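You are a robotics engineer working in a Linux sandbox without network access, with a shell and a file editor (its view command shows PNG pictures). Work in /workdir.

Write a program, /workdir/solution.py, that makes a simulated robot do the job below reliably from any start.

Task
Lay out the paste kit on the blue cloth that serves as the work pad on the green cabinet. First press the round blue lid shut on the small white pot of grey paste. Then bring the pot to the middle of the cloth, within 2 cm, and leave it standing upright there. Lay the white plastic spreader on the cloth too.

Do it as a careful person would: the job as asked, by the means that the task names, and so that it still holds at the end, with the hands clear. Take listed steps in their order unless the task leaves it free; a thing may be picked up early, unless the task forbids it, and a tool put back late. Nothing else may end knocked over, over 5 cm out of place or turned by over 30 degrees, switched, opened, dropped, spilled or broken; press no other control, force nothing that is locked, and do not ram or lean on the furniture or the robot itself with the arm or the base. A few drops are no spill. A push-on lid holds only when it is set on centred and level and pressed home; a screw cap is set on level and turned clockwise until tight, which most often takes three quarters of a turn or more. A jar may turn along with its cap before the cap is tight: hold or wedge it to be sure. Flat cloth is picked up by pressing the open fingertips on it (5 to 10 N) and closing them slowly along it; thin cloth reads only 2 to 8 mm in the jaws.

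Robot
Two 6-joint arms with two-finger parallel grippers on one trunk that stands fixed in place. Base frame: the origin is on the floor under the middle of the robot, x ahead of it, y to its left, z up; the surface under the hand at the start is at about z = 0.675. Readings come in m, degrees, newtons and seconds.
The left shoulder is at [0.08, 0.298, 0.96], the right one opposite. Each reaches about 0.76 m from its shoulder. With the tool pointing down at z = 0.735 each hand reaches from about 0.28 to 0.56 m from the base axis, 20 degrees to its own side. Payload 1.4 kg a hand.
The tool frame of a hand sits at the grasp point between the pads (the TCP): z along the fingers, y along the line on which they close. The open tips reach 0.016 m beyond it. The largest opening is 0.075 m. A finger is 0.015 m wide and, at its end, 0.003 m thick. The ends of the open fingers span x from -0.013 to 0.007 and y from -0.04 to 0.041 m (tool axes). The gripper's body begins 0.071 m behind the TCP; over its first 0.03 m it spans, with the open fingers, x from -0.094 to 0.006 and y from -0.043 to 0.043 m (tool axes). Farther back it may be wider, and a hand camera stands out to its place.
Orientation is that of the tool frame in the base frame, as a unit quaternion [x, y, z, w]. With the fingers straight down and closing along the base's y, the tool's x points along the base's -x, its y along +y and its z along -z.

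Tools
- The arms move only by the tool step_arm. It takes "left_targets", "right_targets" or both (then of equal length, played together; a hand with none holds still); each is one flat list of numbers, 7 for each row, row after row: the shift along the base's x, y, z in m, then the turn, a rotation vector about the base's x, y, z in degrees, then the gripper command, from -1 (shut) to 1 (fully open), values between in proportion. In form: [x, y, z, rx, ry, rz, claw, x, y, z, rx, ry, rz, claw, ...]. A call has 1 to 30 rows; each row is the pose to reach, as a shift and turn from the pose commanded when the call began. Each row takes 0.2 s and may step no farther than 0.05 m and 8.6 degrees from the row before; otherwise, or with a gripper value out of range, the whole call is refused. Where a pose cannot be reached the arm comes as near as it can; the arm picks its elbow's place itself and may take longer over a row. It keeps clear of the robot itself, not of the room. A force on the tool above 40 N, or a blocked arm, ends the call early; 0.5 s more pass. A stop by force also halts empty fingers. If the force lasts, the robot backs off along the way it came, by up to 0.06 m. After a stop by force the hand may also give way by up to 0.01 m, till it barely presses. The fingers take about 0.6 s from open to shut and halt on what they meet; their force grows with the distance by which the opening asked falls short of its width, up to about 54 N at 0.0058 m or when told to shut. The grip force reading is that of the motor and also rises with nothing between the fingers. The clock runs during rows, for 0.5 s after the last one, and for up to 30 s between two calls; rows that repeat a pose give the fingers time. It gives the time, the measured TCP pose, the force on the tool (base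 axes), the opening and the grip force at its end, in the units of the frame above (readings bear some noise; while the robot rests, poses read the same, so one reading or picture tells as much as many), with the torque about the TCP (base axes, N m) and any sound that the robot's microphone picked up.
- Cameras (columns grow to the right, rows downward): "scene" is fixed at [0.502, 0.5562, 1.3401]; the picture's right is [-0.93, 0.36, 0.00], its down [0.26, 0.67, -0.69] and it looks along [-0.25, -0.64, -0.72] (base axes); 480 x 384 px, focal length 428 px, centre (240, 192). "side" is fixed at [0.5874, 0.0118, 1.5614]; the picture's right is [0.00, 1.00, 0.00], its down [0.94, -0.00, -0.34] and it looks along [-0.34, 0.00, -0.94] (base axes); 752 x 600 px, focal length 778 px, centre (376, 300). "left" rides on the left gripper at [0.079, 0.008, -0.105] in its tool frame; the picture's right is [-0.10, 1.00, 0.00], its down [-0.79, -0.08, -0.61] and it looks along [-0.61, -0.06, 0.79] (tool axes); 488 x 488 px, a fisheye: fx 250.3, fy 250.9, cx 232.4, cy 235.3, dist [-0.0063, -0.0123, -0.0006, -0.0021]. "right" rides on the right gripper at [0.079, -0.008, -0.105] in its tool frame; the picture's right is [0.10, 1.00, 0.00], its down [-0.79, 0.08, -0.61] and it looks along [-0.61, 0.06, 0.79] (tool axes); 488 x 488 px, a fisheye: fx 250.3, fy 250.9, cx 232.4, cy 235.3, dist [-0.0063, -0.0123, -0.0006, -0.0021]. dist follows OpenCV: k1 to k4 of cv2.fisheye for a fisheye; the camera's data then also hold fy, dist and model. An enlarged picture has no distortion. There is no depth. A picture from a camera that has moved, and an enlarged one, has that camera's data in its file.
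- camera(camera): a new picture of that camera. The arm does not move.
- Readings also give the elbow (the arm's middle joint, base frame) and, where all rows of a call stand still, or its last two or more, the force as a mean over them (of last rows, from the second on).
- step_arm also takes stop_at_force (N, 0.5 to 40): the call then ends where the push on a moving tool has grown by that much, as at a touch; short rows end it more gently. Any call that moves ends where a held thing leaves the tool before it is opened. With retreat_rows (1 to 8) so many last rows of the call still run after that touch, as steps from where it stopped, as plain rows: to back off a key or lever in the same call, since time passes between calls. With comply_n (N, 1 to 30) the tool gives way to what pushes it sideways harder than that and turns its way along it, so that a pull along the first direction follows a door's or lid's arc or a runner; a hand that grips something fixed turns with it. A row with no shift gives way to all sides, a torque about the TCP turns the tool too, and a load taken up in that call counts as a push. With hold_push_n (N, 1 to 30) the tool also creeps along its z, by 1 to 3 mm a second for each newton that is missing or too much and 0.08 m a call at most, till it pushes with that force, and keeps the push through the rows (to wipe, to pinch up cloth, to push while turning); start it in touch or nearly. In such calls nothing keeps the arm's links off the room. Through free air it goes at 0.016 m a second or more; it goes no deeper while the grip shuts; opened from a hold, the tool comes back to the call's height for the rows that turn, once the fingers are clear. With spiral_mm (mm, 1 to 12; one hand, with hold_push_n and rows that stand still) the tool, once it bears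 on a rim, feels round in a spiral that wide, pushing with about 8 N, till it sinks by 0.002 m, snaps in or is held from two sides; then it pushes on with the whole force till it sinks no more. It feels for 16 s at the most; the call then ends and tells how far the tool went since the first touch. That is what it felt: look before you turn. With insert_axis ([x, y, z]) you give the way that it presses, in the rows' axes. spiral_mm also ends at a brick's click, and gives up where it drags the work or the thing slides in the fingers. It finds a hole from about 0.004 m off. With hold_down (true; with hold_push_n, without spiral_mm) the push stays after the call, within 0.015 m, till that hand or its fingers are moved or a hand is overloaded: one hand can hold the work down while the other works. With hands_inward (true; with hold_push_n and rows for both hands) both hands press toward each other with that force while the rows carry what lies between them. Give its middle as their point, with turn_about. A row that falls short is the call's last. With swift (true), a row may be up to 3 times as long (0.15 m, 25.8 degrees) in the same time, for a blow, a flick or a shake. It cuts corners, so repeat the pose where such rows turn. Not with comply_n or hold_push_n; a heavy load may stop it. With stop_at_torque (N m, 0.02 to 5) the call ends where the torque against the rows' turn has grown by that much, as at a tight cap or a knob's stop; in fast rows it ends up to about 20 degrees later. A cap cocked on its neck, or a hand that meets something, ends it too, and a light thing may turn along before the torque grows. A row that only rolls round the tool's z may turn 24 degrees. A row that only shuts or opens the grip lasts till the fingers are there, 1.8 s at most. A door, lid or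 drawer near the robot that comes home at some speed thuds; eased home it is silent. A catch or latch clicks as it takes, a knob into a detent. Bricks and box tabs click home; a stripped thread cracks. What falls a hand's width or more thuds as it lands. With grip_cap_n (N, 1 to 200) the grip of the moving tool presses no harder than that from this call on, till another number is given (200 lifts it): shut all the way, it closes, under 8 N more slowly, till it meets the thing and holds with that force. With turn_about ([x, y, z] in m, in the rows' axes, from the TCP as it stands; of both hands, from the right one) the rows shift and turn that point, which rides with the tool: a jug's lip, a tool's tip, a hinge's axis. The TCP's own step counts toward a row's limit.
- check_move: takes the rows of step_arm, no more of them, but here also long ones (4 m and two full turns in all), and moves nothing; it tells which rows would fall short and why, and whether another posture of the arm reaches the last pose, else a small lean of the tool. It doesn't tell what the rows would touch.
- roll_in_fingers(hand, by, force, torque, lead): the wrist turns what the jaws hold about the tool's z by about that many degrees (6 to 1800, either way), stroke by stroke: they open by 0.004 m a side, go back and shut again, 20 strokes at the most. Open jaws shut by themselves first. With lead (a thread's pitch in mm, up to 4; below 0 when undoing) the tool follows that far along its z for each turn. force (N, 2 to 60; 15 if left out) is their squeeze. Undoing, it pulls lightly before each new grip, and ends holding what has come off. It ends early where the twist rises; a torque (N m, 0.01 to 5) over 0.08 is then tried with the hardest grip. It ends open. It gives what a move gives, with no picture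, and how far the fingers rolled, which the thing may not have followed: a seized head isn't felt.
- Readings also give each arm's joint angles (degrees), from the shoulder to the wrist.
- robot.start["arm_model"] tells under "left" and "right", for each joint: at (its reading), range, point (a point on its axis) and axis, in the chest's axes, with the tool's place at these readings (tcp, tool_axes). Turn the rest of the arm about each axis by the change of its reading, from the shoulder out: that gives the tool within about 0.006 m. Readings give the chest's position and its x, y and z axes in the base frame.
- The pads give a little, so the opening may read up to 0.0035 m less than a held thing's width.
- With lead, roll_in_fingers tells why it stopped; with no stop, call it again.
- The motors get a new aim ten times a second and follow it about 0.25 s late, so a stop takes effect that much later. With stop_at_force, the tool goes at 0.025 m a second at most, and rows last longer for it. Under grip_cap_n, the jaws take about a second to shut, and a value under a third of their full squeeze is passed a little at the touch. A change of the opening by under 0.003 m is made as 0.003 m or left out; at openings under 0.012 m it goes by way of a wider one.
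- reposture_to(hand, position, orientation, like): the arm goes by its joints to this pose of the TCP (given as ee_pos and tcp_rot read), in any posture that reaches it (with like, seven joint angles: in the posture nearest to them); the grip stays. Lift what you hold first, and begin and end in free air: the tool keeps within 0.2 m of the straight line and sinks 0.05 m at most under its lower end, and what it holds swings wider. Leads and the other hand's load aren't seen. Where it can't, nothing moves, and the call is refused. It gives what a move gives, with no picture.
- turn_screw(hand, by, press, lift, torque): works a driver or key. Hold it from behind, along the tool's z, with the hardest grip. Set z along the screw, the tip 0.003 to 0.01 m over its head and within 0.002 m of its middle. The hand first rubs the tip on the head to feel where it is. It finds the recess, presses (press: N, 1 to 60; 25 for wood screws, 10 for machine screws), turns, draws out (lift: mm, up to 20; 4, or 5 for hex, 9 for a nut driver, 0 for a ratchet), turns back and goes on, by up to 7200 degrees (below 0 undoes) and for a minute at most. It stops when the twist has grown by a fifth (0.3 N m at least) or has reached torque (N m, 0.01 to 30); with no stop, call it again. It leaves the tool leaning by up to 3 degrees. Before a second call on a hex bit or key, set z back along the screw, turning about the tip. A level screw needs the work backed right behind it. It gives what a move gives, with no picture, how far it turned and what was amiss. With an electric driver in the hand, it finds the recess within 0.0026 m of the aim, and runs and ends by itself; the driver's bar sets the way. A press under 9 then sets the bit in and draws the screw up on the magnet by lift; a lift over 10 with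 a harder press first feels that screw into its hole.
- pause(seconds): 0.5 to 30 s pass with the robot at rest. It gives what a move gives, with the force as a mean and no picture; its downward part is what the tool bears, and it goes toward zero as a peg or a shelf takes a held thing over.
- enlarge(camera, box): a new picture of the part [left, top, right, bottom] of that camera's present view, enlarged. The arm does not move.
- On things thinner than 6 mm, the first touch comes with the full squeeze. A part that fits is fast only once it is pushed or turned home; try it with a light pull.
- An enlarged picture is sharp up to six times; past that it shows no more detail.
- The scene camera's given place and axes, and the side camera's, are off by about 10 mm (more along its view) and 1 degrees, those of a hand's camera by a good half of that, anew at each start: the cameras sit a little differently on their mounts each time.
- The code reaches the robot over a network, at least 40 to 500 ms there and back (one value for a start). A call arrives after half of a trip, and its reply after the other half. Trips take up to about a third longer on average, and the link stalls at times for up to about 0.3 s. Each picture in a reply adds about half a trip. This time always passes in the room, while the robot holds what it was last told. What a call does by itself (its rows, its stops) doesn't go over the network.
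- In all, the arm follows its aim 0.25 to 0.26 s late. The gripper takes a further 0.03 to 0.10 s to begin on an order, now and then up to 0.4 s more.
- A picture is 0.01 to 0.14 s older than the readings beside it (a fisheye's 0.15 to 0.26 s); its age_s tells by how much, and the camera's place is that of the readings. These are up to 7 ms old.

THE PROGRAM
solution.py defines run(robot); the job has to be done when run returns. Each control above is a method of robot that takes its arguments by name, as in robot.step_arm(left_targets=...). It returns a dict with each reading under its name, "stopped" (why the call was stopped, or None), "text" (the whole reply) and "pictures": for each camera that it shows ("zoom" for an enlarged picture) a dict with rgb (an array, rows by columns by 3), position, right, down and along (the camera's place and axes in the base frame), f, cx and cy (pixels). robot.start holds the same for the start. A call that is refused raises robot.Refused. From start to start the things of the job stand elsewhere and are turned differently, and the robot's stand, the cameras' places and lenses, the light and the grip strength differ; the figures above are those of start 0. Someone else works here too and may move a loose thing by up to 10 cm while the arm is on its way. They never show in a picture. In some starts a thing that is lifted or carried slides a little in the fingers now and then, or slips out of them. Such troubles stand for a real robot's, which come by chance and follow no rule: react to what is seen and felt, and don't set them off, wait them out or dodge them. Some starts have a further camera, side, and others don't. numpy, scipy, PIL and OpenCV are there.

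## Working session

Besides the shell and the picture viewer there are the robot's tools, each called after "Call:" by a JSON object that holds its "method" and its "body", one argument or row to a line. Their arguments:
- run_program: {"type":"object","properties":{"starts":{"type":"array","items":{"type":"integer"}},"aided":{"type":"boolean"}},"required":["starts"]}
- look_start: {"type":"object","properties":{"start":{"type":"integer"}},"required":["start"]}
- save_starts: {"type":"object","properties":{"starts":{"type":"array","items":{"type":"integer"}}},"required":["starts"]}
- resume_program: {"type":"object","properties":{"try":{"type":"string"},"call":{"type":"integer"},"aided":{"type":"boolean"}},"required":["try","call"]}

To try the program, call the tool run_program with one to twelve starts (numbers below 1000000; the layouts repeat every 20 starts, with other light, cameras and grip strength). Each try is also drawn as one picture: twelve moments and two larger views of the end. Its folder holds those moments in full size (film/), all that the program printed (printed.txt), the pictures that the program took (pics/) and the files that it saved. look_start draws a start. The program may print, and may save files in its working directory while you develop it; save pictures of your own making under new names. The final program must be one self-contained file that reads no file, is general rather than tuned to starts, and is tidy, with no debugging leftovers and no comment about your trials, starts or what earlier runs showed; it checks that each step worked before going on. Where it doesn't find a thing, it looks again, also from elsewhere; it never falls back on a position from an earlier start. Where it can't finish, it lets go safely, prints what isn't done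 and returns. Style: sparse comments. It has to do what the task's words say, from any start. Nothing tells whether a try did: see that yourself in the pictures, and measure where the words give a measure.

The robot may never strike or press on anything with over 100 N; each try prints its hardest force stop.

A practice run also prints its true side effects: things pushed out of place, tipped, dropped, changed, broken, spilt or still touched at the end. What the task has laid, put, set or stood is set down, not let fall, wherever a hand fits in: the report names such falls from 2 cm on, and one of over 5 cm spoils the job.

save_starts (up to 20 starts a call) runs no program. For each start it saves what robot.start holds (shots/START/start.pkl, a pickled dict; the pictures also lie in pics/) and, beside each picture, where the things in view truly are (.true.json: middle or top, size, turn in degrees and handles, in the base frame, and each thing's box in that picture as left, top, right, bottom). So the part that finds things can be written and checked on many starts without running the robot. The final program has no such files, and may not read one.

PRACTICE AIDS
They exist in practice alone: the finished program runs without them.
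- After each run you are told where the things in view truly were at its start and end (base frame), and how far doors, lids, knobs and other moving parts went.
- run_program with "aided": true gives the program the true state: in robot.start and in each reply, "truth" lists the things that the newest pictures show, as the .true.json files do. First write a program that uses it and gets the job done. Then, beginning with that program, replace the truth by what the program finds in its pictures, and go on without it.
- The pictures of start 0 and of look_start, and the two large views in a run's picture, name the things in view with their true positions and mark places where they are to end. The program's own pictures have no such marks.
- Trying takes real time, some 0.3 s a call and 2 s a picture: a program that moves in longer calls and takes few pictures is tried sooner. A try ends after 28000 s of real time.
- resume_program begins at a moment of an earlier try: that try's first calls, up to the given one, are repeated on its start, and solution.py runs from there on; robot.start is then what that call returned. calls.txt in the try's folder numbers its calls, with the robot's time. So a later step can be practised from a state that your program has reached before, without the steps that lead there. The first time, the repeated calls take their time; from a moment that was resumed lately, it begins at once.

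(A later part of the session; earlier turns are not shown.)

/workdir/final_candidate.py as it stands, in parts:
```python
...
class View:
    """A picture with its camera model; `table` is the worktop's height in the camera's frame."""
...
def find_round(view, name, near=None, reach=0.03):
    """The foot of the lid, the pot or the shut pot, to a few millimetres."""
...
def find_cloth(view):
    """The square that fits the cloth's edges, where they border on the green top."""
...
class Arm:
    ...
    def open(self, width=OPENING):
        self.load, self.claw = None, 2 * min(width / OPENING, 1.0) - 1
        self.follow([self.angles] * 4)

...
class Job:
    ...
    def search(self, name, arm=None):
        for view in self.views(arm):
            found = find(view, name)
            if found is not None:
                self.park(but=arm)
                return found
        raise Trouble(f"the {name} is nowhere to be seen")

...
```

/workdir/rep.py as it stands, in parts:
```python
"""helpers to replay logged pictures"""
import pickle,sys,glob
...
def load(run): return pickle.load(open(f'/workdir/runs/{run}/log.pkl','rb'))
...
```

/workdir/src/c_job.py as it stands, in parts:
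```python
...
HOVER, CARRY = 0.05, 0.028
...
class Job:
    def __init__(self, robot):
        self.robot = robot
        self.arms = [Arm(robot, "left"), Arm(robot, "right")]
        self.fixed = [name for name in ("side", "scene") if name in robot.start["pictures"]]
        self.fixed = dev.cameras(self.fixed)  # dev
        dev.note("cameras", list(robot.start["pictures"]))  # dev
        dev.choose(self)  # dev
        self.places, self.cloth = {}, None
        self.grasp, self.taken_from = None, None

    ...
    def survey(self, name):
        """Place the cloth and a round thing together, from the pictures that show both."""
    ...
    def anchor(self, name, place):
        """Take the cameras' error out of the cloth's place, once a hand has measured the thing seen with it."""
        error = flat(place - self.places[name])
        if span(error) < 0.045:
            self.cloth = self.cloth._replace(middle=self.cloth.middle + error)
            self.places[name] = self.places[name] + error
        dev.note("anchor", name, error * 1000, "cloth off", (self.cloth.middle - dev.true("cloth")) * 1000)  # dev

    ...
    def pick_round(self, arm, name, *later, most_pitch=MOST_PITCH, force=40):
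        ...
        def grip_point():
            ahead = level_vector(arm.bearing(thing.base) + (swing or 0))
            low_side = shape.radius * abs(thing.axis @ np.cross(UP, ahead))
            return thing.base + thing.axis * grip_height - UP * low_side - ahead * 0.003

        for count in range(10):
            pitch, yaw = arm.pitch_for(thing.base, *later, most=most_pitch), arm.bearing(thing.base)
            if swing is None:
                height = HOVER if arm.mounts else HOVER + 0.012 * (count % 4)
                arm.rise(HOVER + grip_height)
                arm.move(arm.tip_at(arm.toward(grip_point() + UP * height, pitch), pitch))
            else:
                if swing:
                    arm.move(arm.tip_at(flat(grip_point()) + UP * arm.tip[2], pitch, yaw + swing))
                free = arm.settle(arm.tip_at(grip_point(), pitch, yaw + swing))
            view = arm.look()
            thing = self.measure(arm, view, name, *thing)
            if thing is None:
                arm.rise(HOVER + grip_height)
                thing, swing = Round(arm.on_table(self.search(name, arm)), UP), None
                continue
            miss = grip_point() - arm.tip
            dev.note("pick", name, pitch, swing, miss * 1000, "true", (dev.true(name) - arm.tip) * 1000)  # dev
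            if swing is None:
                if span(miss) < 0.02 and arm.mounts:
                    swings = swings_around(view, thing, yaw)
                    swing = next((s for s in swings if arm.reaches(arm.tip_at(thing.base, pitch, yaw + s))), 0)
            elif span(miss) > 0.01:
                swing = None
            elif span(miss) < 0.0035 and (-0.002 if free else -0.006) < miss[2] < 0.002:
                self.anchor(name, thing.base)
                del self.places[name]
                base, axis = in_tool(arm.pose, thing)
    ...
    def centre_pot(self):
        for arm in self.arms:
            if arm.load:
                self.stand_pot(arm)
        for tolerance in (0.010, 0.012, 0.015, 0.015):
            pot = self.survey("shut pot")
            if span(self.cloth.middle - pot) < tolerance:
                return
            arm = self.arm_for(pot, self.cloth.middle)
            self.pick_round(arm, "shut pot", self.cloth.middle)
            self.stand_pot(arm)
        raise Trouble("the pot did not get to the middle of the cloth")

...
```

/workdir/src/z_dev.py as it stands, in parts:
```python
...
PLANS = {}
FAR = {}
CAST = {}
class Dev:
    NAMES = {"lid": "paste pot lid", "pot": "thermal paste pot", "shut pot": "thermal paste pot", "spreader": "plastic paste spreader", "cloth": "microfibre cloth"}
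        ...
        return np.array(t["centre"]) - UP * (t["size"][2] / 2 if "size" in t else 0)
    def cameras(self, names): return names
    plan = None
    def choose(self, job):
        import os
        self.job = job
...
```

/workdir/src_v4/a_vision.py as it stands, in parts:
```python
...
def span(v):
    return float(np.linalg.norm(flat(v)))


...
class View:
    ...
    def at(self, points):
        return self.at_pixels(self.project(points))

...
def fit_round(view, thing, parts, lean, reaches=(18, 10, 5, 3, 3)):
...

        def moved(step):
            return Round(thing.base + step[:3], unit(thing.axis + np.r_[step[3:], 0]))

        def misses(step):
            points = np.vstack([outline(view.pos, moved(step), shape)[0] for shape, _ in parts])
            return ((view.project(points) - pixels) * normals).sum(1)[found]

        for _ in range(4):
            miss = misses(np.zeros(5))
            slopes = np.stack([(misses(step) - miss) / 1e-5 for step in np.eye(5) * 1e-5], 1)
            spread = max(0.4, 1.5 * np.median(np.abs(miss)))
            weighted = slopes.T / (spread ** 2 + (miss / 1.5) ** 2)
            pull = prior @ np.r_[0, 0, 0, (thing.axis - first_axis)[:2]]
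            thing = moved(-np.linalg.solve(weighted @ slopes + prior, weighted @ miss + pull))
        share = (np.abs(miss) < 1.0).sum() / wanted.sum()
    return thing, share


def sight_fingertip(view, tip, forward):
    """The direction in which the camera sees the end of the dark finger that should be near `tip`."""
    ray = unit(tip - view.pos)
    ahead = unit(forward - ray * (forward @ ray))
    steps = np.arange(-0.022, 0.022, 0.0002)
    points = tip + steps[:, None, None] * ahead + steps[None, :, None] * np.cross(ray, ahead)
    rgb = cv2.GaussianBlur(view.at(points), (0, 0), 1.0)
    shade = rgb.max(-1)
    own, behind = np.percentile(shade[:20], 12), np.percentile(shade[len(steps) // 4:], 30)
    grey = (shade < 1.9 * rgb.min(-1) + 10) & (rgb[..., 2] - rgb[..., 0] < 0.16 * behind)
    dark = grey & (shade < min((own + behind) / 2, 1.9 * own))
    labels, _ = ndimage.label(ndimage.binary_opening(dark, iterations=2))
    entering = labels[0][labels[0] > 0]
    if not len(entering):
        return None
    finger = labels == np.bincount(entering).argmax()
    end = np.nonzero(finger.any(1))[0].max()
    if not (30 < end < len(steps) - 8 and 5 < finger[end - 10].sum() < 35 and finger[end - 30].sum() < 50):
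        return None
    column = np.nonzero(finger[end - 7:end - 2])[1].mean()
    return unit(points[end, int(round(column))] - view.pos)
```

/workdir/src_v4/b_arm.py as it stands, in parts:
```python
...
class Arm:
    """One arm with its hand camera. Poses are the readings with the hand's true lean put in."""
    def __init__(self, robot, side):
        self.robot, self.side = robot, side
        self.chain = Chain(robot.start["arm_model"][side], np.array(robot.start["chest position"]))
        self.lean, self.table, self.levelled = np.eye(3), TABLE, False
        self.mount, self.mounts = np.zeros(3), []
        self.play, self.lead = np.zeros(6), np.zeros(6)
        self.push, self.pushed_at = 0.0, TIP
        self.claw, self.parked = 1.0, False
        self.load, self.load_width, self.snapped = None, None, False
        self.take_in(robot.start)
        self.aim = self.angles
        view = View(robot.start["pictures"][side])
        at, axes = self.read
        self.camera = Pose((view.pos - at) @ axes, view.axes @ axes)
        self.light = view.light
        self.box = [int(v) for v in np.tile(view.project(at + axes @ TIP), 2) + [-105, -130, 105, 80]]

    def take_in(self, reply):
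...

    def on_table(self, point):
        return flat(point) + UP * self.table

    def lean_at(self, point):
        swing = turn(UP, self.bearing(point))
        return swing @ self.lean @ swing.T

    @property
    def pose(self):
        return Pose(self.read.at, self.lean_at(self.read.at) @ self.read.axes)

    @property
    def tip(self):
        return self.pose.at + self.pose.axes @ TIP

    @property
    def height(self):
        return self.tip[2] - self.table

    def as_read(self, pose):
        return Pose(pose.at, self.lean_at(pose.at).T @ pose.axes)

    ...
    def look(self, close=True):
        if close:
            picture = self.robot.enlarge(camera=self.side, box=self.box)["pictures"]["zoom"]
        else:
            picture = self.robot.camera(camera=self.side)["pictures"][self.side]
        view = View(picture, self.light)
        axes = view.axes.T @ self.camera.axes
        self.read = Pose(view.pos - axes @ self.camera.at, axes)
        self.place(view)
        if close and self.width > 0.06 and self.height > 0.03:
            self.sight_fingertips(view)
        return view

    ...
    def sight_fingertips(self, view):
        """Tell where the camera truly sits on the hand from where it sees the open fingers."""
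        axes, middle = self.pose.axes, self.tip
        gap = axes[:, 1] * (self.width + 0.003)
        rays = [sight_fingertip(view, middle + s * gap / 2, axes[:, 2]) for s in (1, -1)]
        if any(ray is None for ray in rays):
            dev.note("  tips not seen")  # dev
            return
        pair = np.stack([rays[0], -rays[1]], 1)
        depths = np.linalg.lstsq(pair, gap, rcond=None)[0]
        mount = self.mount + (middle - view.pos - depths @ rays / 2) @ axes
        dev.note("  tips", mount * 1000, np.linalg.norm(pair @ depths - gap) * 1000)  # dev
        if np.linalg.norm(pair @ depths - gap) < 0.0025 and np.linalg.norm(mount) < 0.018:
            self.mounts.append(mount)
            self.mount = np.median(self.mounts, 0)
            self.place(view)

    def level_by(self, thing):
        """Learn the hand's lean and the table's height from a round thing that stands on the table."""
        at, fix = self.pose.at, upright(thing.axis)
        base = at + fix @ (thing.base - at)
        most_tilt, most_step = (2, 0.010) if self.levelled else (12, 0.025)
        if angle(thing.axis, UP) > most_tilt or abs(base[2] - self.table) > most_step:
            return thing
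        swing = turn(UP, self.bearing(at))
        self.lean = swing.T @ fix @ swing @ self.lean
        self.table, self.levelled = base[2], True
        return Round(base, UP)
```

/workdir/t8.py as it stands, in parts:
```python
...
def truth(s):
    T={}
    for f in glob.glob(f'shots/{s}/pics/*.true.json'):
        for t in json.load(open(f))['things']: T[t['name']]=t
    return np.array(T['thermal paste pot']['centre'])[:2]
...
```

```bash
cd /workdir && cat > t24.py <<'E'
import glob,re,numpy as np
np.set_printoptions(precision=1,suppress=True,linewidth=200)
V=r'\[([^\]]*)\]'
vec=lambda s:np.array([float(x) for x in s.split()])
anch={};first={};seen=set()
for f in sorted(glob.glob('runs/*/notes.txt'),reverse=True):
    run=f.split('/')[1];st=run.split('start')[1]
    if int(run[:3])<10 or st in seen: continue
    seen.add(st);t=open(f).read()
    anch[run]=[(m[1],vec(m[2])) for m in re.finditer(r'anchor (lid|shut pot) '+V,t)]
    m=re.search(r'measure lid '+V+' '+V+' '+V+' from near '+V,t)
    if m: first[run]=(vec(m[2]),vec(m[4]))
for name in ('lid','shut pot'):
    a=[(np.linalg.norm(v),run) for run,l in anch.items() for n,v in l if n==name]
    print('anchor',name,len(a),np.percentile([x for x,_ in a],[50,75,90,95]),[(round(x),r) for x,r in sorted(a)[::-1][:9]])
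t=sorted((np.linalg.norm(a),r) for r,(a,n) in first.items())[::-1]
print('first tilt',len(t),np.percentile([x for x,_ in t],[50,90]),[(round(x,1),r) for x,r in t[:5]])
z=np.array([-n[2] for a,n in first.values()]);print('first z',z.mean().round(1),z.std().round(1),np.sort(z)[[0,1,2,-3,-2,-1]])
E
python3 t24.py
```

```text
anchor lid 87 [10.6 15.4 19.3 26.8] [(40, '021_start118'), (30, '021_start131'), (30, '021_start116'), (28, '021_start117'), (27, '020_start102'), (26, '021_start126'), (23, '012_start29'), (20, '012_start20'), (20, '021_start115')]
anchor shut pot 176 [12.3 17.9 20.9 27.5] [(33, '021_start118'), (33, '021_start118'), (32, '021_start117'), (31, '021_start117'), (31, '021_start131'), (29, '021_start126'), (28, '021_start131'), (28, '021_start131'), (28, '012_start36')]
first tilt 66 [2.1 4.5] [(np.float64(4.9), '021_start126'), (np.float64(4.9), '024_start39'), (np.float64(4.8), '024_start26'), (np.float64(4.6), '013_start46'), (np.float64(4.6), '021_start131')]
first z 1.5 4.8 [-7.2 -7.1 -6.9 12.  12.  12.1]
```

```bash
cd /workdir && python3 - <<'E'
def sub(p,pairs):
    s=open(p).read()
    for a,b in pairs:
        assert s.count(a)==1,(a,s.count(a))
        s=s.replace(a,b)
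    open(p,'w').write(s)
sub('src/a_vision.py',[
('''    steps = np.arange(-0.022, 0.022, 0.0002)
    points = tip + steps[:, None, None] * ahead + steps[None, :, None] * np.cross(ray, ahead)
    rgb = cv2.GaussianBlur(view.at(points), (0, 0), 1.0)
''','''    steps = np.arange(-0.028, 0.028, 0.0002)
    points = tip + steps[:, None, None] * ahead + steps[None, :, None] * np.cross(ray, ahead)
    rgb = view.at(points)
    rgb[~rgb.any(-1)] = 255  # Beyond the picture's border there is no finger.
    rgb = cv2.GaussianBlur(rgb, (0, 0), 1.0)
''')])
sub('src/b_arm.py',[
('''        self.light = view.light
        self.box =''','''        self.light = view.light
        self.sight_fingertips(view)
        self.box ='''),
('''        if close and self.width > 0.06 and self.height > 0.03:
''','''        if close and self.height > 0.03:
'''),
('''        axes, middle = self.pose.axes, self.tip
        gap =''','''        if self.width < 0.06:
            return
        axes, middle = self.pose.axes, self.tip
        gap ='''),
('np.linalg.norm(mount) < 0.018:','np.linalg.norm(mount) < 0.032:'),
('''    def level_by(self, thing):''','''    @property
    def sighted(self):
        """Whether the camera's place is known; one far from the given place takes two sightings that agree."""
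        agreeing = sum(np.linalg.norm(mount - self.mount) < 0.003 for mount in self.mounts)
        return agreeing >= (1 if np.linalg.norm(self.mount) < 0.015 else 2)

    def level_by(self, thing):'''),
('self.table, self.levelled = base[2], True','self.table, self.levelled = base[2], self.sighted'),
])
sub('src/c_job.py',[
('height = HOVER if arm.mounts else','height = HOVER if arm.sighted else'),
('if span(miss) < 0.02 and arm.mounts:','if span(miss) < 0.02 and arm.sighted:'),
('if span(error) < 0.045:','if span(error) < 0.07:'),
('''        self.places, self.cloth = {}, None
''','''        self.places, self.cloth, self.near_enough = {}, None, 0.010
'''),
('''        for tolerance in (0.010, 0.012, 0.015, 0.015):
            pot = self.survey("shut pot")
            if span(self.cloth.middle - pot) < tolerance:
                return
''','''        for _ in range(4):
            pot = self.survey("shut pot")
            if span(self.cloth.middle - pot) < self.near_enough:
                return
            self.near_enough = min(self.near_enough + 0.002, 0.017)
'''),
])
sub('src/z_dev.py',[
('''    def cameras(self, names): return names
''','''    def cameras(self, names):
        import os
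        return [n for n in names if n != "side" or int(os.getcwd().split('start')[-1]) not in NO_SIDE]
'''),
('FAR = {}\n','FAR = {}\nNO_SIDE = {118, 700005, 710021, 700018}\n'),
])
E
python3 build.py dev && python3 - <<'E'
import sys;sys.path.insert(0,'/workdir')
from rep import *
import os
bad=[]
for s in sorted(os.listdir('/workdir/shots'),key=int):
    st=pickle.load(open(f'/workdir/shots/{s}/start.pkl','rb'))
    class R: start=st
    for side in ('left','right'):
        a=Arm(R,side)
        assert min(a.box)>=0 and max(a.box)<=488,(s,a.box)
        if not a.sighted: bad.append((s,side[0],len(a.mounts)))
print(len(bad),bad,a.box)
E
```

```text
1233 lines
17 [('2', 'r', 1), ('4', 'r', 1), ('11', 'l', 0), ('13', 'l', 0), ('17', 'l', 0), ('700000', 'r', 1), ('700004', 'l', 0), ('700005', 'l', 1), ('700008', 'l', 0), ('700011', 'l', 0), ('710021', 'r', 1), ('710024', 'l', 0), ('710026', 'l', 0), ('710035', 'l', 0), ('710037', 'l', 0), ('710038', 'l', 1), ('710038', 'r', 1)] [129, 80, 339, 290]
```

Call:
{"method": "run_program", "body": {
  "starts": [216226,700005,710038,710021,700018,118,700011,710026],
  "aided": true
}}

```text
start 216226: the program ran to its end; ended at 165 s after 100 calls; force stops 0; side effects: none; picture: runs/029_start216226/film.png
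truly, at the start (base frame, m): thermal paste pot middle [0.62, 0.179, 0.685], turned -65.0 degrees; microfibre cloth middle [0.551, -0.111, 0.678], its own corners [[0.386, 0.058, 0.678], [0.383, -0.265, 0.679], [0.706, -0.273, 0.678], [0.708, 0.05, 0.68]], 100% lying open; plastic paste spreader middle [0.418, 0.17, 0.678], turned -101.0 degrees; paste pot lid middle [0.54, 0.12, 0.68], turned -90.0 degrees; laptop processor middle [0.776, -0.142, 0.761], turned -90.0 degrees; copper heat sink middle [0.735, 0.191, 0.68], turned -90.0 degrees; top second small parts cabinet drawer middle [0.815, -0.142, 0.923], slid to 0.0 (shut 0.0, open 0.125)
truly, at the end (base frame, m): thermal paste pot middle [0.554, -0.111, 0.69], turned -92.0 degrees; microfibre cloth middle [0.55, -0.111, 0.678], its own corners [[0.386, 0.058, 0.678], [0.383, -0.265, 0.679], [0.706, -0.273, 0.678], [0.708, 0.05, 0.68]], 100% lying open; plastic paste spreader middle [0.529, 0.008, 0.683], turned -31.0 degrees; paste pot lid middle [0.554, -0.111, 0.698], turned -108.0 degrees
truly, parts that move: top second small parts cabinet drawer slides from 0 (shut) to 125 (open) mm: 0 at the start, 0 to 0 on the way, 0 at the end; charge button slides from 0 (shut) to 2 (open) mm: -0 at the start, -0 to -0 on the way, -0 at the end; bottom left small parts cabinet drawer slides from 0 (shut) to 125 (open) mm: 0 at the start, 0 to 0 on the way, 0 at the end; third left small parts cabinet drawer slides from 0 (shut) to 125 (open) mm: 0 at the start, 0 to 0 on the way, 0 at the end; second left small parts cabinet drawer slides from 0 (shut) to 125 (open) mm: 0 at the start, 0 to 0 on the way, 0 at the end; top left small parts cabinet drawer slides from 0 (shut) to 125 (open) mm: 0 at the start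, 0 to 0 on the way, 0 at the end; bottom second small parts cabinet drawer slides from 0 (shut) to 125 (open) mm: 0 at the start, 0 to 0 on the way, 0 at the end; third second small parts cabinet drawer slides from 0 (shut) to 125 (open) mm: 0 at the start, 0 to 0 on the way, 0 at the end
Trouble: the shut pot slipped out of the fingers
Done.

start 700005: the program ran to its end; ended at 153 s after 98 calls; force stops 0; side effects: none; picture: runs/029_start700005/film.png
truly, at the start (base frame, m): thermal paste pot middle [0.521, 0.257, 0.685], turned -67.0 degrees; microfibre cloth middle [0.451, -0.061, 0.678], its own corners [[0.286, 0.108, 0.678], [0.283, -0.215, 0.679], [0.606, -0.223, 0.678], [0.608, 0.1, 0.68]], 100% lying open; plastic paste spreader middle [0.352, 0.262, 0.678], turned -123.0 degrees; paste pot lid middle [0.44, 0.17, 0.68], turned -90.0 degrees; copper heat sink middle [0.635, 0.241, 0.68], turned -90.0 degrees; top left small parts cabinet drawer middle [0.715, 0.005, 0.923], slid to 0.0 (shut 0.0, open 0.125); top second small parts cabinet drawer middle [0.715, -0.092, 0.923], slid to 0.0 (shut 0.0, open 0.125)
truly, at the end (base frame, m): thermal paste pot middle [0.453, -0.061, 0.69], turned -105.0 degrees; microfibre cloth middle [0.451, -0.061, 0.678], its own corners [[0.286, 0.108, 0.678], [0.283, -0.215, 0.679], [0.606, -0.223, 0.678], [0.608, 0.1, 0.68]], 100% lying open; plastic paste spreader middle [0.494, 0.008, 0.683], turned 146.0 degrees; paste pot lid middle [0.453, -0.061, 0.698], turned -114.0 degrees; top right small parts cabinet drawer middle [0.715, -0.286, 0.923], slid to 0.0 (shut 0.0, open 0.125); second right small parts cabinet drawer middle [0.715, -0.286, 0.85], slid to 0.0 (shut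 0.0, open 0.125); copper heat sink middle [0.635, 0.241, 0.68], turned -90.0 degrees; top third small parts cabinet drawer middle [0.715, -0.189, 0.923], slid to 0.0 (shut 0.0, open 0.125); third right small parts cabinet drawer middle [0.715, -0.286, 0.777], slid to 0.0 (shut 0.0, open 0.125); second third small parts cabinet drawer middle [0.715, -0.189, 0.85], slid to 0.0 (shut 0.0, open 0.125); third third small parts cabinet drawer middle [0.715, -0.189, 0.777], slid to 0.0 (shut 0.0, open 0.125)
truly, parts that move: top left small parts cabinet drawer slides from 0 (shut) to 125 (open) mm: 0 at the start, 0 to 0 on the way, 0 at the end; top second small parts cabinet drawer slides from 0 (shut) to 125 (open) mm: 0 at the start, 0 to 0 on the way, 0 at the end; top right small parts cabinet drawer slides from 0 (shut) to 125 (open) mm: 0 at the start, 0 to 0 on the way, 0 at the end; second right small parts cabinet drawer slides from 0 (shut) to 125 (open) mm: 0 at the start, 0 to 0 on the way, 0 at the end; top third small parts cabinet drawer slides from 0 (shut) to 125 (open) mm: 0 at the start, 0 to 0 on the way, 0 at the end; third right small parts cabinet drawer slides from 0 (shut) to 125 (open) mm: 0 at the start, 0 to 0 on the way, 0 at the end; second third small parts cabinet drawer slides from 0 (shut) to 125 (open) mm: 0 at the start, 0 to 0 on the way, 0 at the end; third third small parts cabinet drawer slides from 0 (shut) to 125 (open) mm: 0 at the start, 0 to 0 on the way, 0 at the end
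Done.

start 710038: the program ran to its end; ended at 108 s after 69 calls; force stops 0; side effects: none; picture: runs/029_start710038/film.png
truly, at the start (base frame, m): thermal paste pot middle [0.537, 0.257, 0.685], turned -157.0 degrees; microfibre cloth middle [0.501, -0.061, 0.678], its own corners [[0.336, 0.108, 0.678], [0.333, -0.215, 0.679], [0.656, -0.223, 0.678], [0.658, 0.1, 0.68]], 100% lying open; plastic paste spreader middle [0.385, 0.157, 0.678], turned 130.0 degrees; paste pot lid middle [0.49, 0.17, 0.68], turned -90.0 degrees; laptop processor middle [0.727, -0.091, 0.761], turned -90.0 degrees; top second small parts cabinet drawer middle [0.765, -0.091, 0.923], slid to 0.0 (shut 0.0, open 0.125)
truly, at the end (base frame, m): thermal paste pot middle [0.506, -0.068, 0.69], turned 168.0 degrees; microfibre cloth middle [0.501, -0.061, 0.678], its own corners [[0.337, 0.109, 0.678], [0.333, -0.214, 0.679], [0.656, -0.223, 0.678], [0.658, 0.1, 0.68]], 100% lying open; plastic paste spreader middle [0.536, 0.01, 0.683], turned 146.0 degrees; paste pot lid middle [0.506, -0.068, 0.698], turned -113.0 degrees; top right small parts cabinet drawer middle [0.765, -0.285, 0.923], slid to 0.0 (shut 0.0, open 0.125); copper heat sink middle [0.685, 0.241, 0.68], turned -90.0 degrees
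truly, parts that move: top second small parts cabinet drawer slides from 0 (shut) to 125 (open) mm: 0 at the start, 0 to 0 on the way, 0 at the end; top right small parts cabinet drawer slides from 0 (shut) to 125 (open) mm: 0 at the start, 0 to 0 on the way, 0 at the end; charge button slides from 0 (shut) to 2 (open) mm: -0 at the start, -0 to -0 on the way, -0 at the end; third left small parts cabinet drawer slides from 0 (shut) to 125 (open) mm: 0 at the start, 0 to 0 on the way, 0 at the end; bottom left small parts cabinet drawer slides from 0 (shut) to 125 (open) mm: 0 at the start, 0 to 0 on the way, 0 at the end; second left small parts cabinet drawer slides from 0 (shut) to 125 (open) mm: 0 at the start, 0 to 0 on the way, 0 at the end; bottom second small parts cabinet drawer slides from 0 (shut) to 125 (open) mm: 0 at the start, 0 to 0 on the way, 0 at the end; third second small parts cabinet drawer slides from 0 (shut) to 125 (open) mm: 0 at the start, 0 to 0 on the way, 0 at the end
Done.

start 710021: the program ran to its end; ended at 123 s after 78 calls; force stops 0; side effects: none; picture: runs/029_start710021/film.png
truly, at the start (base frame, m): thermal paste pot middle [0.553, 0.172, 0.685], turned 99.0 degrees; microfibre cloth middle [0.501, -0.111, 0.678], its own corners [[0.336, 0.058, 0.678], [0.333, -0.265, 0.679], [0.656, -0.273, 0.678], [0.658, 0.05, 0.68]], 100% lying open; plastic paste spreader middle [0.362, 0.146, 0.678], turned -38.0 degrees; paste pot lid middle [0.49, 0.12, 0.68], turned -90.0 degrees; top second small parts cabinet drawer middle [0.765, -0.142, 0.923], slid to 0.0 (shut 0.0, open 0.125); second second small parts cabinet drawer middle [0.765, -0.142, 0.85], slid to 0.0 (shut 0.0, open 0.125); top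 third small parts cabinet drawer middle [0.765, -0.239, 0.923], slid to 0.0 (shut 0.0, open 0.125); top left small parts cabinet drawer middle [0.765, -0.045, 0.923], slid to 0.0 (shut 0.0, open 0.125); second third small parts cabinet drawer middle [0.765, -0.239, 0.85], slid to 0.0 (shut 0.0, open 0.125); second left small parts cabinet drawer middle [0.765, -0.045, 0.85], slid to 0.0 (shut 0.0, open 0.125); third second small parts cabinet drawer middle [0.765, -0.142, 0.777], slid to 0.0 (shut 0.0, open 0.125); third third small parts cabinet drawer middle [0.765, -0.239, 0.777], slid to 0.0 (shut 0.0, open 0.125); third left small parts cabinet drawer middle [0.765, -0.045, 0.777], slid to 0.0 (shut 0.0, open 0.125); copper heat sink middle [0.685, 0.191, 0.68], turned -90.0 degrees; bottom second small parts cabinet drawer middle [0.765, -0.142, 0.704], slid to 0.0 (shut 0.0, open 0.125); top right small parts cabinet drawer middle [0.765, -0.336, 0.923], slid to 0.0 (shut 0.0, open 0.125)
truly, at the end (base frame, m): thermal paste pot middle [0.505, -0.115, 0.69], turned 71.0 degrees; microfibre cloth middle [0.5, -0.111, 0.678], its own corners [[0.336, 0.058, 0.678], [0.334, -0.264, 0.679], [0.655, -0.273, 0.678], [0.658, 0.049, 0.68]], 100% lying open; plastic paste spreader middle [0.42, -0.127, 0.683], turned -52.0 degrees; paste pot lid middle [0.505, -0.115, 0.698], turned -110.0 degrees; top right small parts cabinet drawer middle [0.765, -0.336, 0.923], slid to 0.0 (shut 0.0, open 0.125)
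truly, parts that move: top second small parts cabinet drawer slides from 0 (shut) to 125 (open) mm: 0 at the start, 0 to 0 on the way, 0 at the end; second second small parts cabinet drawer slides from 0 (shut) to 125 (open) mm: 0 at the start, 0 to 0 on the way, 0 at the end; top third small parts cabinet drawer slides from 0 (shut) to 125 (open) mm: 0 at the start, 0 to 0 on the way, 0 at the end; top left small parts cabinet drawer slides from 0 (shut) to 125 (open) mm: 0 at the start, 0 to 0 on the way, 0 at the end; second third small parts cabinet drawer slides from 0 (shut) to 125 (open) mm: 0 at the start, 0 to 0 on the way, 0 at the end; second left small parts cabinet drawer slides from 0 (shut) to 125 (open) mm: 0 at the start, 0 to 0 on the way, 0 at the end; third second small parts cabinet drawer slides from 0 (shut) to 125 (open) mm: 0 at the start, 0 to 0 on the way, 0 at the end; third third small parts cabinet drawer slides from 0 (shut) to 125 (open) mm: 0 at the start, 0 to 0 on the way, 0 at the end
Done.

start 700018: the program ran to its end; ended at 141 s after 73 calls; force stops 0; side effects: none; picture: runs/029_start700018/film.png
truly, at the start (base frame, m): thermal paste pot middle [0.537, 0.257, 0.685], turned -157.0 degrees; microfibre cloth middle [0.501, -0.061, 0.678], its own corners [[0.336, 0.108, 0.678], [0.333, -0.215, 0.679], [0.656, -0.223, 0.678], [0.658, 0.1, 0.68]], 100% lying open; plastic paste spreader middle [0.385, 0.157, 0.678], turned 130.0 degrees; paste pot lid middle [0.49, 0.17, 0.68], turned -90.0 degrees
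truly, at the end (base frame, m): thermal paste pot middle [0.513, -0.055, 0.69], turned 171.0 degrees; microfibre cloth middle [0.501, -0.061, 0.678], its own corners [[0.336, 0.109, 0.678], [0.333, -0.215, 0.679], [0.656, -0.223, 0.678], [0.658, 0.1, 0.68]], 100% lying open; plastic paste spreader middle [0.562, 0.01, 0.683], turned 146.0 degrees; paste pot lid middle [0.513, -0.055, 0.698], turned -111.0 degrees; top right small parts cabinet drawer middle [0.765, -0.285, 0.923], slid to 0.0 (shut 0.0, open 0.125); copper heat sink middle [0.685, 0.241, 0.68], turned -90.0 degrees
truly, parts that move: top right small parts cabinet drawer slides from 0 (shut) to 125 (open) mm: 0 at the start, 0 to 0 on the way, 0 at the end; charge button slides from 0 (shut) to 2 (open) mm: -0 at the start, -0 to -0 on the way, -0 at the end; third left small parts cabinet drawer slides from 0 (shut) to 125 (open) mm: 0 at the start, 0 to 0 on the way, 0 at the end; bottom left small parts cabinet drawer slides from 0 (shut) to 125 (open) mm: 0 at the start, 0 to 0 on the way, 0 at the end; second left small parts cabinet drawer slides from 0 (shut) to 125 (open) mm: 0 at the start, 0 to 0 on the way, 0 at the end; bottom second small parts cabinet drawer slides from 0 (shut) to 125 (open) mm: 0 at the start, 0 to 0 on the way, 0 at the end; third second small parts cabinet drawer slides from 0 (shut) to 125 (open) mm: 0 at the start, 0 to 0 on the way, 0 at the end; second second small parts cabinet drawer slides from 0 (shut) to 125 (open) mm: 0 at the start, 0 to 0 on the way, 0 at the end
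Done.

start 118: the program ran to its end; ended at 109 s after 75 calls; force stops 0; side effects: none; picture: runs/029_start118/film.png
truly, at the start (base frame, m): thermal paste pot middle [0.537, 0.257, 0.685], turned -157.0 degrees; microfibre cloth middle [0.501, -0.061, 0.678], its own corners [[0.336, 0.108, 0.678], [0.333, -0.215, 0.679], [0.656, -0.223, 0.678], [0.658, 0.1, 0.68]], 100% lying open; plastic paste spreader middle [0.385, 0.157, 0.678], turned 130.0 degrees; paste pot lid middle [0.49, 0.17, 0.68], turned -90.0 degrees; laptop processor middle [0.727, -0.091, 0.761], turned -90.0 degrees; top second small parts cabinet drawer middle [0.765, -0.091, 0.923], slid to 0.0 (shut 0.0, open 0.125); wireless card middle [0.731, 0.006, 0.761], turned -90.0 degrees; second second small parts cabinet drawer middle [0.765, -0.091, 0.85], slid to 0.0 (shut 0.0, open 0.125)
truly, at the end (base frame, m): thermal paste pot middle [0.503, -0.055, 0.69], turned 167.0 degrees; microfibre cloth middle [0.501, -0.061, 0.678], its own corners [[0.337, 0.109, 0.678], [0.333, -0.214, 0.679], [0.656, -0.223, 0.678], [0.657, 0.1, 0.68]], 100% lying open; plastic paste spreader middle [0.553, 0.011, 0.683], turned 146.0 degrees; paste pot lid middle [0.503, -0.055, 0.698], turned -112.0 degrees; top right small parts cabinet drawer middle [0.765, -0.285, 0.923], slid to 0.0 (shut 0.0, open 0.125); copper heat sink middle [0.685, 0.241, 0.68], turned -90.0 degrees
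truly, parts that move: top second small parts cabinet drawer slides from 0 (shut) to 125 (open) mm: 0 at the start, 0 to 0 on the way, 0 at the end; second second small parts cabinet drawer slides from 0 (shut) to 125 (open) mm: 0 at the start, 0 to 0 on the way, 0 at the end; top right small parts cabinet drawer slides from 0 (shut) to 125 (open) mm: 0 at the start, 0 to 0 on the way, 0 at the end; charge button slides from 0 (shut) to 2 (open) mm: -0 at the start, -0 to -0 on the way, -0 at the end; third left small parts cabinet drawer slides from 0 (shut) to 125 (open) mm: 0 at the start, 0 to 0 on the way, 0 at the end; bottom left small parts cabinet drawer slides from 0 (shut) to 125 (open) mm: 0 at the start, 0 to 0 on the way, 0 at the end; second left small parts cabinet drawer slides from 0 (shut) to 125 (open) mm: 0 at the start, 0 to 0 on the way, 0 at the end; top left small parts cabinet drawer slides from 0 (shut) to 125 (open) mm: 0 at the start, 0 to 0 on the way, 0 at the end
Done.

start 700011: the program ran to its end; ended at 193 s after 105 calls; force stops 0; side effects: none; picture: runs/029_start700011/film.png
truly, at the start (base frame, m): thermal paste pot middle [0.568, 0.16, 0.685], turned 49.0 degrees; microfibre cloth middle [0.501, -0.111, 0.678], its own corners [[0.336, 0.058, 0.678], [0.333, -0.265, 0.679], [0.656, -0.273, 0.678], [0.658, 0.05, 0.68]], 100% lying open; plastic paste spreader middle [0.395, 0.166, 0.678], turned -110.0 degrees; paste pot lid middle [0.49, 0.12, 0.68], turned -90.0 degrees; copper heat sink middle [0.685, 0.191, 0.68], turned -90.0 degrees; laptop processor middle [0.726, -0.142, 0.761], turned -90.0 degrees; wireless card middle [0.73, -0.045, 0.761], turned -90.0 degrees; top left small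 parts cabinet drawer middle [0.765, -0.045, 0.923], slid to 0.0 (shut 0.0, open 0.125); second left small parts cabinet drawer middle [0.765, -0.045, 0.85], slid to 0.0 (shut 0.0, open 0.125); top second small parts cabinet drawer middle [0.765, -0.142, 0.923], slid to 0.0 (shut 0.0, open 0.125); second second small parts cabinet drawer middle [0.765, -0.142, 0.85], slid to 0.0 (shut 0.0, open 0.125)
truly, at the end (base frame, m): thermal paste pot middle [0.501, -0.11, 0.69], turned 22.0 degrees; microfibre cloth middle [0.5, -0.111, 0.678], its own corners [[0.336, 0.058, 0.678], [0.333, -0.265, 0.679], [0.656, -0.273, 0.678], [0.658, 0.05, 0.68]], 100% lying open; plastic paste spreader middle [0.52, -0.005, 0.683], turned -34.0 degrees; paste pot lid middle [0.501, -0.11, 0.698], turned -112.0 degrees; top right small parts cabinet drawer middle [0.765, -0.336, 0.923], slid to 0.0 (shut 0.0, open 0.125)
truly, parts that move: top left small parts cabinet drawer slides from 0 (shut) to 125 (open) mm: 0 at the start, 0 to 0 on the way, 0 at the end; second left small parts cabinet drawer slides from 0 (shut) to 125 (open) mm: 0 at the start, 0 to 0 on the way, 0 at the end; top second small parts cabinet drawer slides from 0 (shut) to 125 (open) mm: 0 at the start, 0 to 0 on the way, 0 at the end; second second small parts cabinet drawer slides from 0 (shut) to 125 (open) mm: 0 at the start, 0 to 0 on the way, 0 at the end; top right small parts cabinet drawer slides from 0 (shut) to 125 (open) mm: 0 at the start, 0 to 0 on the way, 0 at the end; charge button slides from 0 (shut) to 2 (open) mm: -0 at the start, -0 to -0 on the way, -0 at the end; bottom left small parts cabinet drawer slides from 0 (shut) to 125 (open) mm: 0 at the start, 0 to 0 on the way, 0 at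 the end; third left small parts cabinet drawer slides from 0 (shut) to 125 (open) mm: 0 at the start, 0 to 0 on the way, 0 at the end
Done.

start 710026: the program ran to its end; ended at 152 s after 100 calls; force stops 0; side effects: none; picture: runs/029_start710026/film.png
truly, at the start (base frame, m): thermal paste pot middle [0.62, 0.179, 0.685], turned -65.0 degrees; microfibre cloth middle [0.551, -0.111, 0.678], its own corners [[0.386, 0.058, 0.678], [0.383, -0.265, 0.679], [0.706, -0.273, 0.678], [0.708, 0.05, 0.68]], 100% lying open; plastic paste spreader middle [0.418, 0.17, 0.678], turned -101.0 degrees; paste pot lid middle [0.54, 0.12, 0.68], turned -90.0 degrees
truly, at the end (base frame, m): thermal paste pot middle [0.551, -0.11, 0.69], turned -94.0 degrees; microfibre cloth middle [0.55, -0.111, 0.678], its own corners [[0.386, 0.058, 0.678], [0.383, -0.265, 0.679], [0.706, -0.273, 0.678], [0.708, 0.05, 0.68]], 100% lying open; plastic paste spreader middle [0.53, 0.008, 0.683], turned -31.0 degrees; paste pot lid middle [0.551, -0.11, 0.698], turned -111.0 degrees
truly, parts that move: charge button slides from 0 (shut) to 2 (open) mm: -0 at the start, -0 to -0 on the way, -0 at the end; bottom left small parts cabinet drawer slides from 0 (shut) to 125 (open) mm: 0 at the start, 0 to 0 on the way, 0 at the end; third left small parts cabinet drawer slides from 0 (shut) to 125 (open) mm: 0 at the start, 0 to 0 on the way, 0 at the end; second left small parts cabinet drawer slides from 0 (shut) to 125 (open) mm: 0 at the start, 0 to 0 on the way, 0 at the end; top left small parts cabinet drawer slides from 0 (shut) to 125 (open) mm: 0 at the start, 0 to 0 on the way, 0 at the end; bottom second small parts cabinet drawer slides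 from 0 (shut) to 125 (open) mm: 0 at the start, 0 to 0 on the way, 0 at the end; third second small parts cabinet drawer slides from 0 (shut) to 125 (open) mm: 0 at the start, 0 to 0 on the way, 0 at the end; second second small parts cabinet drawer slides from 0 (shut) to 125 (open) mm: 0 at the start, 0 to 0 on the way, 0 at the end
Done.
```

```bash
cd /workdir && grep -v "settle\|rise" runs/029_start216226/notes.txt | cut -c1-200 | sed -n '/follows/,$p' | head -60; echo ------; grep "survey\|anchor" runs/029_start700018/notes.txt | cut -c1-200; echo; grep "survey\|anchor" runs/029_start700005/notes.txt | cut -c1-200
```

```text
[31 47.3] follows? [-0.891  0.223  0.266] 0.958 | true lid-pot [ 0  0 13] tilt 0 0 pot [0.628, 0.177, 0.704]
[32 52.5]    !! [] stopped in row 15 (left hand): the held thing left the tool; the commanded pose is now the measured one
[32 52.5] TROUBLE the shut pot slipped out of the fingers
[37 62.1] survey 1 shut pot [ -32.1 -121.6    0. ] 1 true [ -34. -122.   -2.]
[38 62.1] survey 2 shut pot [ -33.2 -123.6    0. ] 0.934 true [ -34. -122.   -2.]
[40 68.0]   tips [  5.6   0.6 -18.9] 0.241
[40 68.0]   measure shut pot [0.1 1.7 0.1] [1.5 0.7] [0.836 0.057] from near [-15.9  -4.3  -5.1]
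[40 68.0] pick shut pot 27 None [ 17.    3.9 -43.2] true [ 17.6   2.9 -59.4]
[43 72.3]   measure shut pot [ 2.9 -0.8  1.4] [-0.373 -0.085] [0.714 0.714 0.714 0.714 0.714 0.264 0.321 0.714 0.714 0.229 0.714 0.264
 0.243 0.257 0.25  0.714] from near [-0.9  3.4 -0.7]
[43 72.3] pick shut pot 33 0 [-0.7 -5.2  1.1] true [ -0.9  -2.9 -15.8]
[48 78.6]   measure shut pot [ 2.5 -0.6  1.1] [-0.296 -0.104] [0.729 0.729 0.729 0.729 0.729 0.264 0.214 0.729 0.729 0.221 0.729 0.25
 0.214 0.264 0.236 0.729] from near [ 0.447 -0.227  0.299]
[48 78.6] pick shut pot 33 0 [-1.8 -1.  -1.3] true [ -1.6   1.1 -17.9]
[48 78.6] anchor shut pot [18.3  2.   0. ] cloth off [ 3.9 -1.2  1. ]
[49 82.8]   grip 0.0478
[54 89.5]   grasp [1.1 0.6 4.3] [-0.282 -0.371 -0.003] [0.493 0.757]
[58 95.2]   lower 4.14 [-1.9  0.2  3.5]
[59 96.5]   lower 0.137 [-1.5  0.1 -0.3]
[60 97.8]   lower -3.86 [-1.5  0.2 -3.7]
[61 99.1]   lower -7.86 [-0.3  0.4 -5.5]
[62 100.5]   lower -11.9 [ 2.4  1.9 -6.1]
[63 101.8]   eased [ 2.3  2.  -4.6]
[66 105.6]   tips not seen
[66 105.6]   measure shut pot [ 2.9  0.7 -0.2] [0.19  0.379] [0.9 0.9] from near [-2.  -1.8  4.9]
[69 111.3] survey 1 shut pot [-2.1  0.3  0. ] 1 true [-3.  0. -2.]
[70 111.3] survey 2 shut pot [-3.9  0.6  0. ] 0.96 true [-3.  0. -2.]
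[70 111.3] anchor shut pot [17.3  4.5  0. ] cloth off [2.9 1.1 1. ]
[71 111.3] search spreader [0.402 0.172 0.675] [0.418 0.17  0.675]
[73 115.8] spreader [-5.5 -7.9 11.5] 78.4 -101 [  8.9 -21.1 -69.5] [ -2.1  -1.2 -81.4]
[75 120.9]   tips [ 6.5 -1.9 -5.1] 0.318
[75 120.9] spreader [ 0.6 -8.1 11.5] 76.7 -101 [  5.8   1.  -35. ] [-0.1 -0.3 -1.6]
[78 126.9]   lower 4.15 [-0.4  0.4  4.4]
[79 128.2]   lower 0.151 [ 0.5 -0.1  1.1]
[80 129.6]   lower -3.85 [-0.1  0.3 -3.3]
[81 130.9]   lower -7.85 [-0.7  0.5 -6.2]
[82 132.2]   lower -11.8 [-0.6  0.8 -6.6]
[83 133.5]   eased [-0.2  0.3 -5.3]
[84 136.4]   grip 0.0088
[88 147.1]   lower 2.95 [ 1.8 -1.8  5.2]
[89 148.5]   lower -1.05 [ 2.9 -2.5  1.5]
[90 149.8]   lower -5.05 [ 3.1 -2.9 -0.6]
[91 151.1]   lower -9.05 [ 4.4 -4.1 -0.7]
[92 152.6]   eased [ 2.8 -3.   0.2]
[96 158.0] search spreader [ 0.532 -0.01   0.687] [0.529 0.008 0.68 ]
[99 164.3] survey 1 shut pot [-2.1  0.4  0. ] 1 true [-4.  0. -2.]
[100 164.3] survey 2 shut pot [-4.7  0.7  0. ] 0.952 true [-4.  0. -2.]
[100 164.3] anchor shut pot [16.9  4.5  0. ] cloth off [3.5 1.2 1. ]
------
[3 7.1] survey 1 lid [  20.7 -223.5    4. ] 0.221 true [  11. -231.    3.]
[11 20.2] anchor lid [15.4 14.9 -0. ] cloth off [9.6 9.4 1. ]
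[43 83.3] survey 1 shut pot [-5.9 -6.4  0. ] 0.219 true [-12.  -6.  -2.]
[43 83.3] anchor shut pot [11.7  7.2  0. ] cloth off [5.7 1.8 1. ]
[73 140.0] survey 1 shut pot [-5.8 -5.6  0. ] 0.223 true [-12.  -6.  -2.]
[73 140.0] anchor shut pot [11.7  8.2  0. ] cloth off [5.9 2.7 1. ]

[4 5.4] survey 2 lid [  17.3 -234.3    4. ] 0.0551 true [  11. -231.    3.]
[5 5.4] survey 3 lid [   8.8 -250.     4. ] 0.0439 true [  11. -231.    3.]
[7 9.1] survey 4 lid [  12.1 -234.6    4. ] 0.0549 true [  11. -231.    3.]
[9 11.7] survey 5 lid [  10.5 -235.     4. ] 0.229 true [  11. -231.    3.]
[11 14.7] survey 6 lid [   8.9 -232.     4. ] 0.956 true [  11. -231.    3.]
[17 25.3] anchor lid [ 0.8 -6.4 -0. ] cloth off [ 0.8 -6.5  1. ]
[50 76.4] survey 2 shut pot [ 2.7 -5.9  0. ] 0.0562 true [-2.  0. -2.]
[51 76.4] survey 3 shut pot [-6.5 -7.   0. ] 0.0445 true [-2.  0. -2.]
[53 80.2] survey 4 shut pot [-0.6 -2.2  0. ] 0.0547 true [-2.  0. -2.]
[55 82.7] survey 5 shut pot [-3.4 -2.6  0. ] 0.24 true [-2.  0. -2.]
[57 85.7] survey 6 shut pot [-3.3 -0.8  0. ] 0.908 true [-2.  0. -2.]
[57 85.7] anchor shut pot [-0.5 -2.3  0. ] cloth off [-0.4 -7.   0. ]
[90 139.9] survey 2 shut pot [ 2.7 -4.5  0. ] 0.0553 true [-2.  0. -2.]
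[91 139.9] survey 3 shut pot [-5.1 -7.1  0. ] 0.0446 true [-2.  0. -2.]
[93 143.7] survey 4 shut pot [-1.  -2.9  0. ] 0.0522 true [-2.  0. -2.]
[95 146.3] survey 5 shut pot [-2.9 -3.7  0. ] 0.234 true [-2.  0. -2.]
[97 149.4] survey 6 shut pot [-2.8 -0.9  0. ] 0.904 true [-2.  0. -2.]
[97 149.4] anchor shut pot [-0.4 -2.5 -0. ] cloth off [ 0.1 -7.2  0. ]
```

View /workdir/runs/029_start216226/film.png

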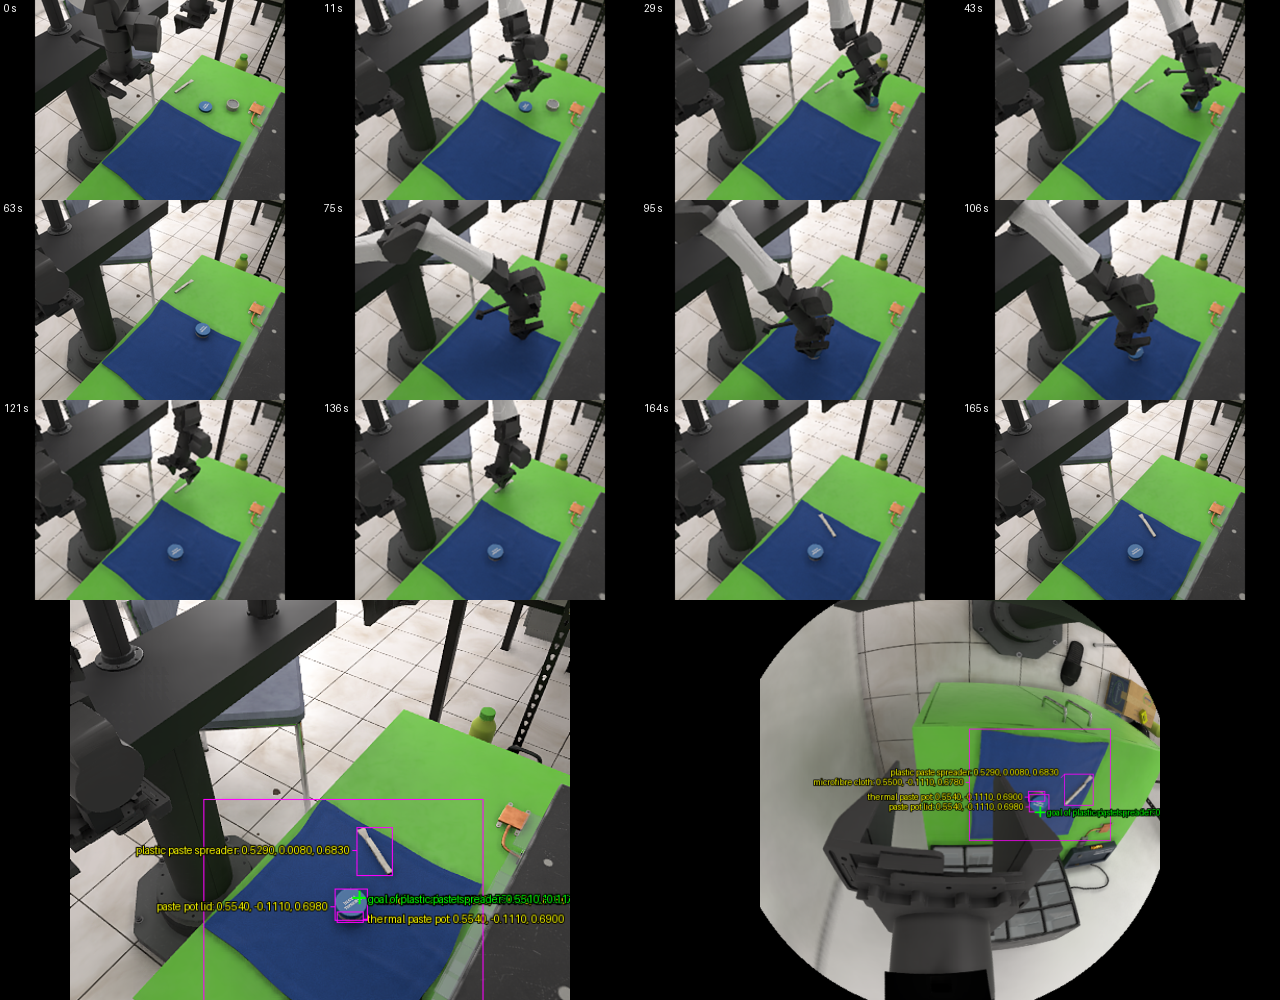

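```bash
cd /workdir && cat > t25.py <<'E'
import glob,re,numpy as np,collections
np.set_printoptions(precision=1,suppress=True,linewidth=200)
V=r'\[([^\]]*)\]'
vec=lambda s:np.array([float(x) for x in s.split()])
G=collections.defaultdict(list)
for f in sorted(glob.glob('runs/*/notes.txt')):
    run=f.split('/')[1];n=int(run[:3]);st=int(run.split('start')[1])
    if n<12: continue
    t=open(f).read()
    fixed=1 if n==21 or (n==29 and st in (118,700005,710021,700018)) else 2
    for m in re.finditer(r'survey (\d+) (lid|shut pot) '+V+r' ([\d.e-]+) true '+V,t):
        c,name,e,w=int(m[1]),m[2],vec(m[3])-vec(m[5]),float(m[4])
        if np.isnan(e).any(): continue
        kind='hand' if c>fixed else 'side' if c<fixed else 'scene'
        G[name,kind,'full' if w>0.6 else 'half' if w>0.12 else 'corner'].append(np.hypot(*e[:2]))
for k in sorted(G): print(k,len(G[k]),np.percentile(G[k],[50,90,100]))
E
python3 t25.py
cat > t26.py <<'E'
from rep import *
import os,json,collections
G=collections.defaultdict(list)
for s in sorted(os.listdir('shots'),key=int):
    st=pickle.load(open(f'shots/{s}/start.pkl','rb'))
    T={}
    for f in glob.glob(f'shots/{s}/pics/*.true.json'):
        j=json.load(open(f))
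        for t in (j if isinstance(j,list) else j.get('things',[])): T[t['name']]=t
    true=np.array(T['microfibre cloth']['centre'])-np.array(T['paste pot lid']['centre'])
    for cam in ('side','scene'):
        v=View(st['pictures'][cam]);c=find_cloth(v);l=find_round(v,'lid')
        if c is None or l is None: G[cam,'none'].append(0);continue
        G[cam,'full' if c.weight>0.6 else 'half' if c.weight>0.12 else 'corner'].append(span(c.middle-l-true)*1000)
for k in sorted(G): print(k,len(G[k]),np.percentile(G[k],[50,90,100]))
E
python3 t26.py
```

```text
('lid', 'hand', 'corner') 5 [ 7.7 16.6 19.1]
('lid', 'hand', 'full') 3 [ 8.  10.1 10.6]
('lid', 'hand', 'half') 8 [12.1 15.6 18.2]
('lid', 'scene', 'corner') 23 [ 9.5 12.2 13.8]
('lid', 'scene', 'full') 17 [ 2.6  7.8 10.6]
('lid', 'scene', 'half') 62 [ 7.6 11.  14.2]
('lid', 'side', 'corner') 2 [7.3 8.6 8.9]
('lid', 'side', 'full') 124 [2.6 4.6 8.7]
('lid', 'side', 'half') 24 [ 7.1  9.4 10.7]
('shut pot', 'hand', 'corner') 14 [6.  7.7 8.3]
('shut pot', 'hand', 'full') 8 [1.2 1.6 1.7]
('shut pot', 'hand', 'half') 12 [3.9 6.2 6.3]
('shut pot', 'scene', 'corner') 25 [ 6.4 11.4 12.9]
('shut pot', 'scene', 'full') 28 [1.5 2.8 4.2]
('shut pot', 'scene', 'half') 83 [4.6 7.8 9.1]
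('shut pot', 'side', 'full') 130 [1.1 2.2 3.3]
('shut pot', 'side', 'half') 30 [4.8 5.6 5.9]
('scene', 'corner') 3 [13.79  14.471 14.641]
('scene', 'full') 21 [ 6.23  11.069 16.227]
('scene', 'half') 34 [ 5.688  8.118 12.171]
('scene', 'none') 2 [0. 0. 0.]
('side', 'corner') 2 [4.507 6.537 7.045]
('side', 'full') 51 [2.125 3.978 5.429]
('side', 'half') 7 [3.79  7.565 9.728]
```

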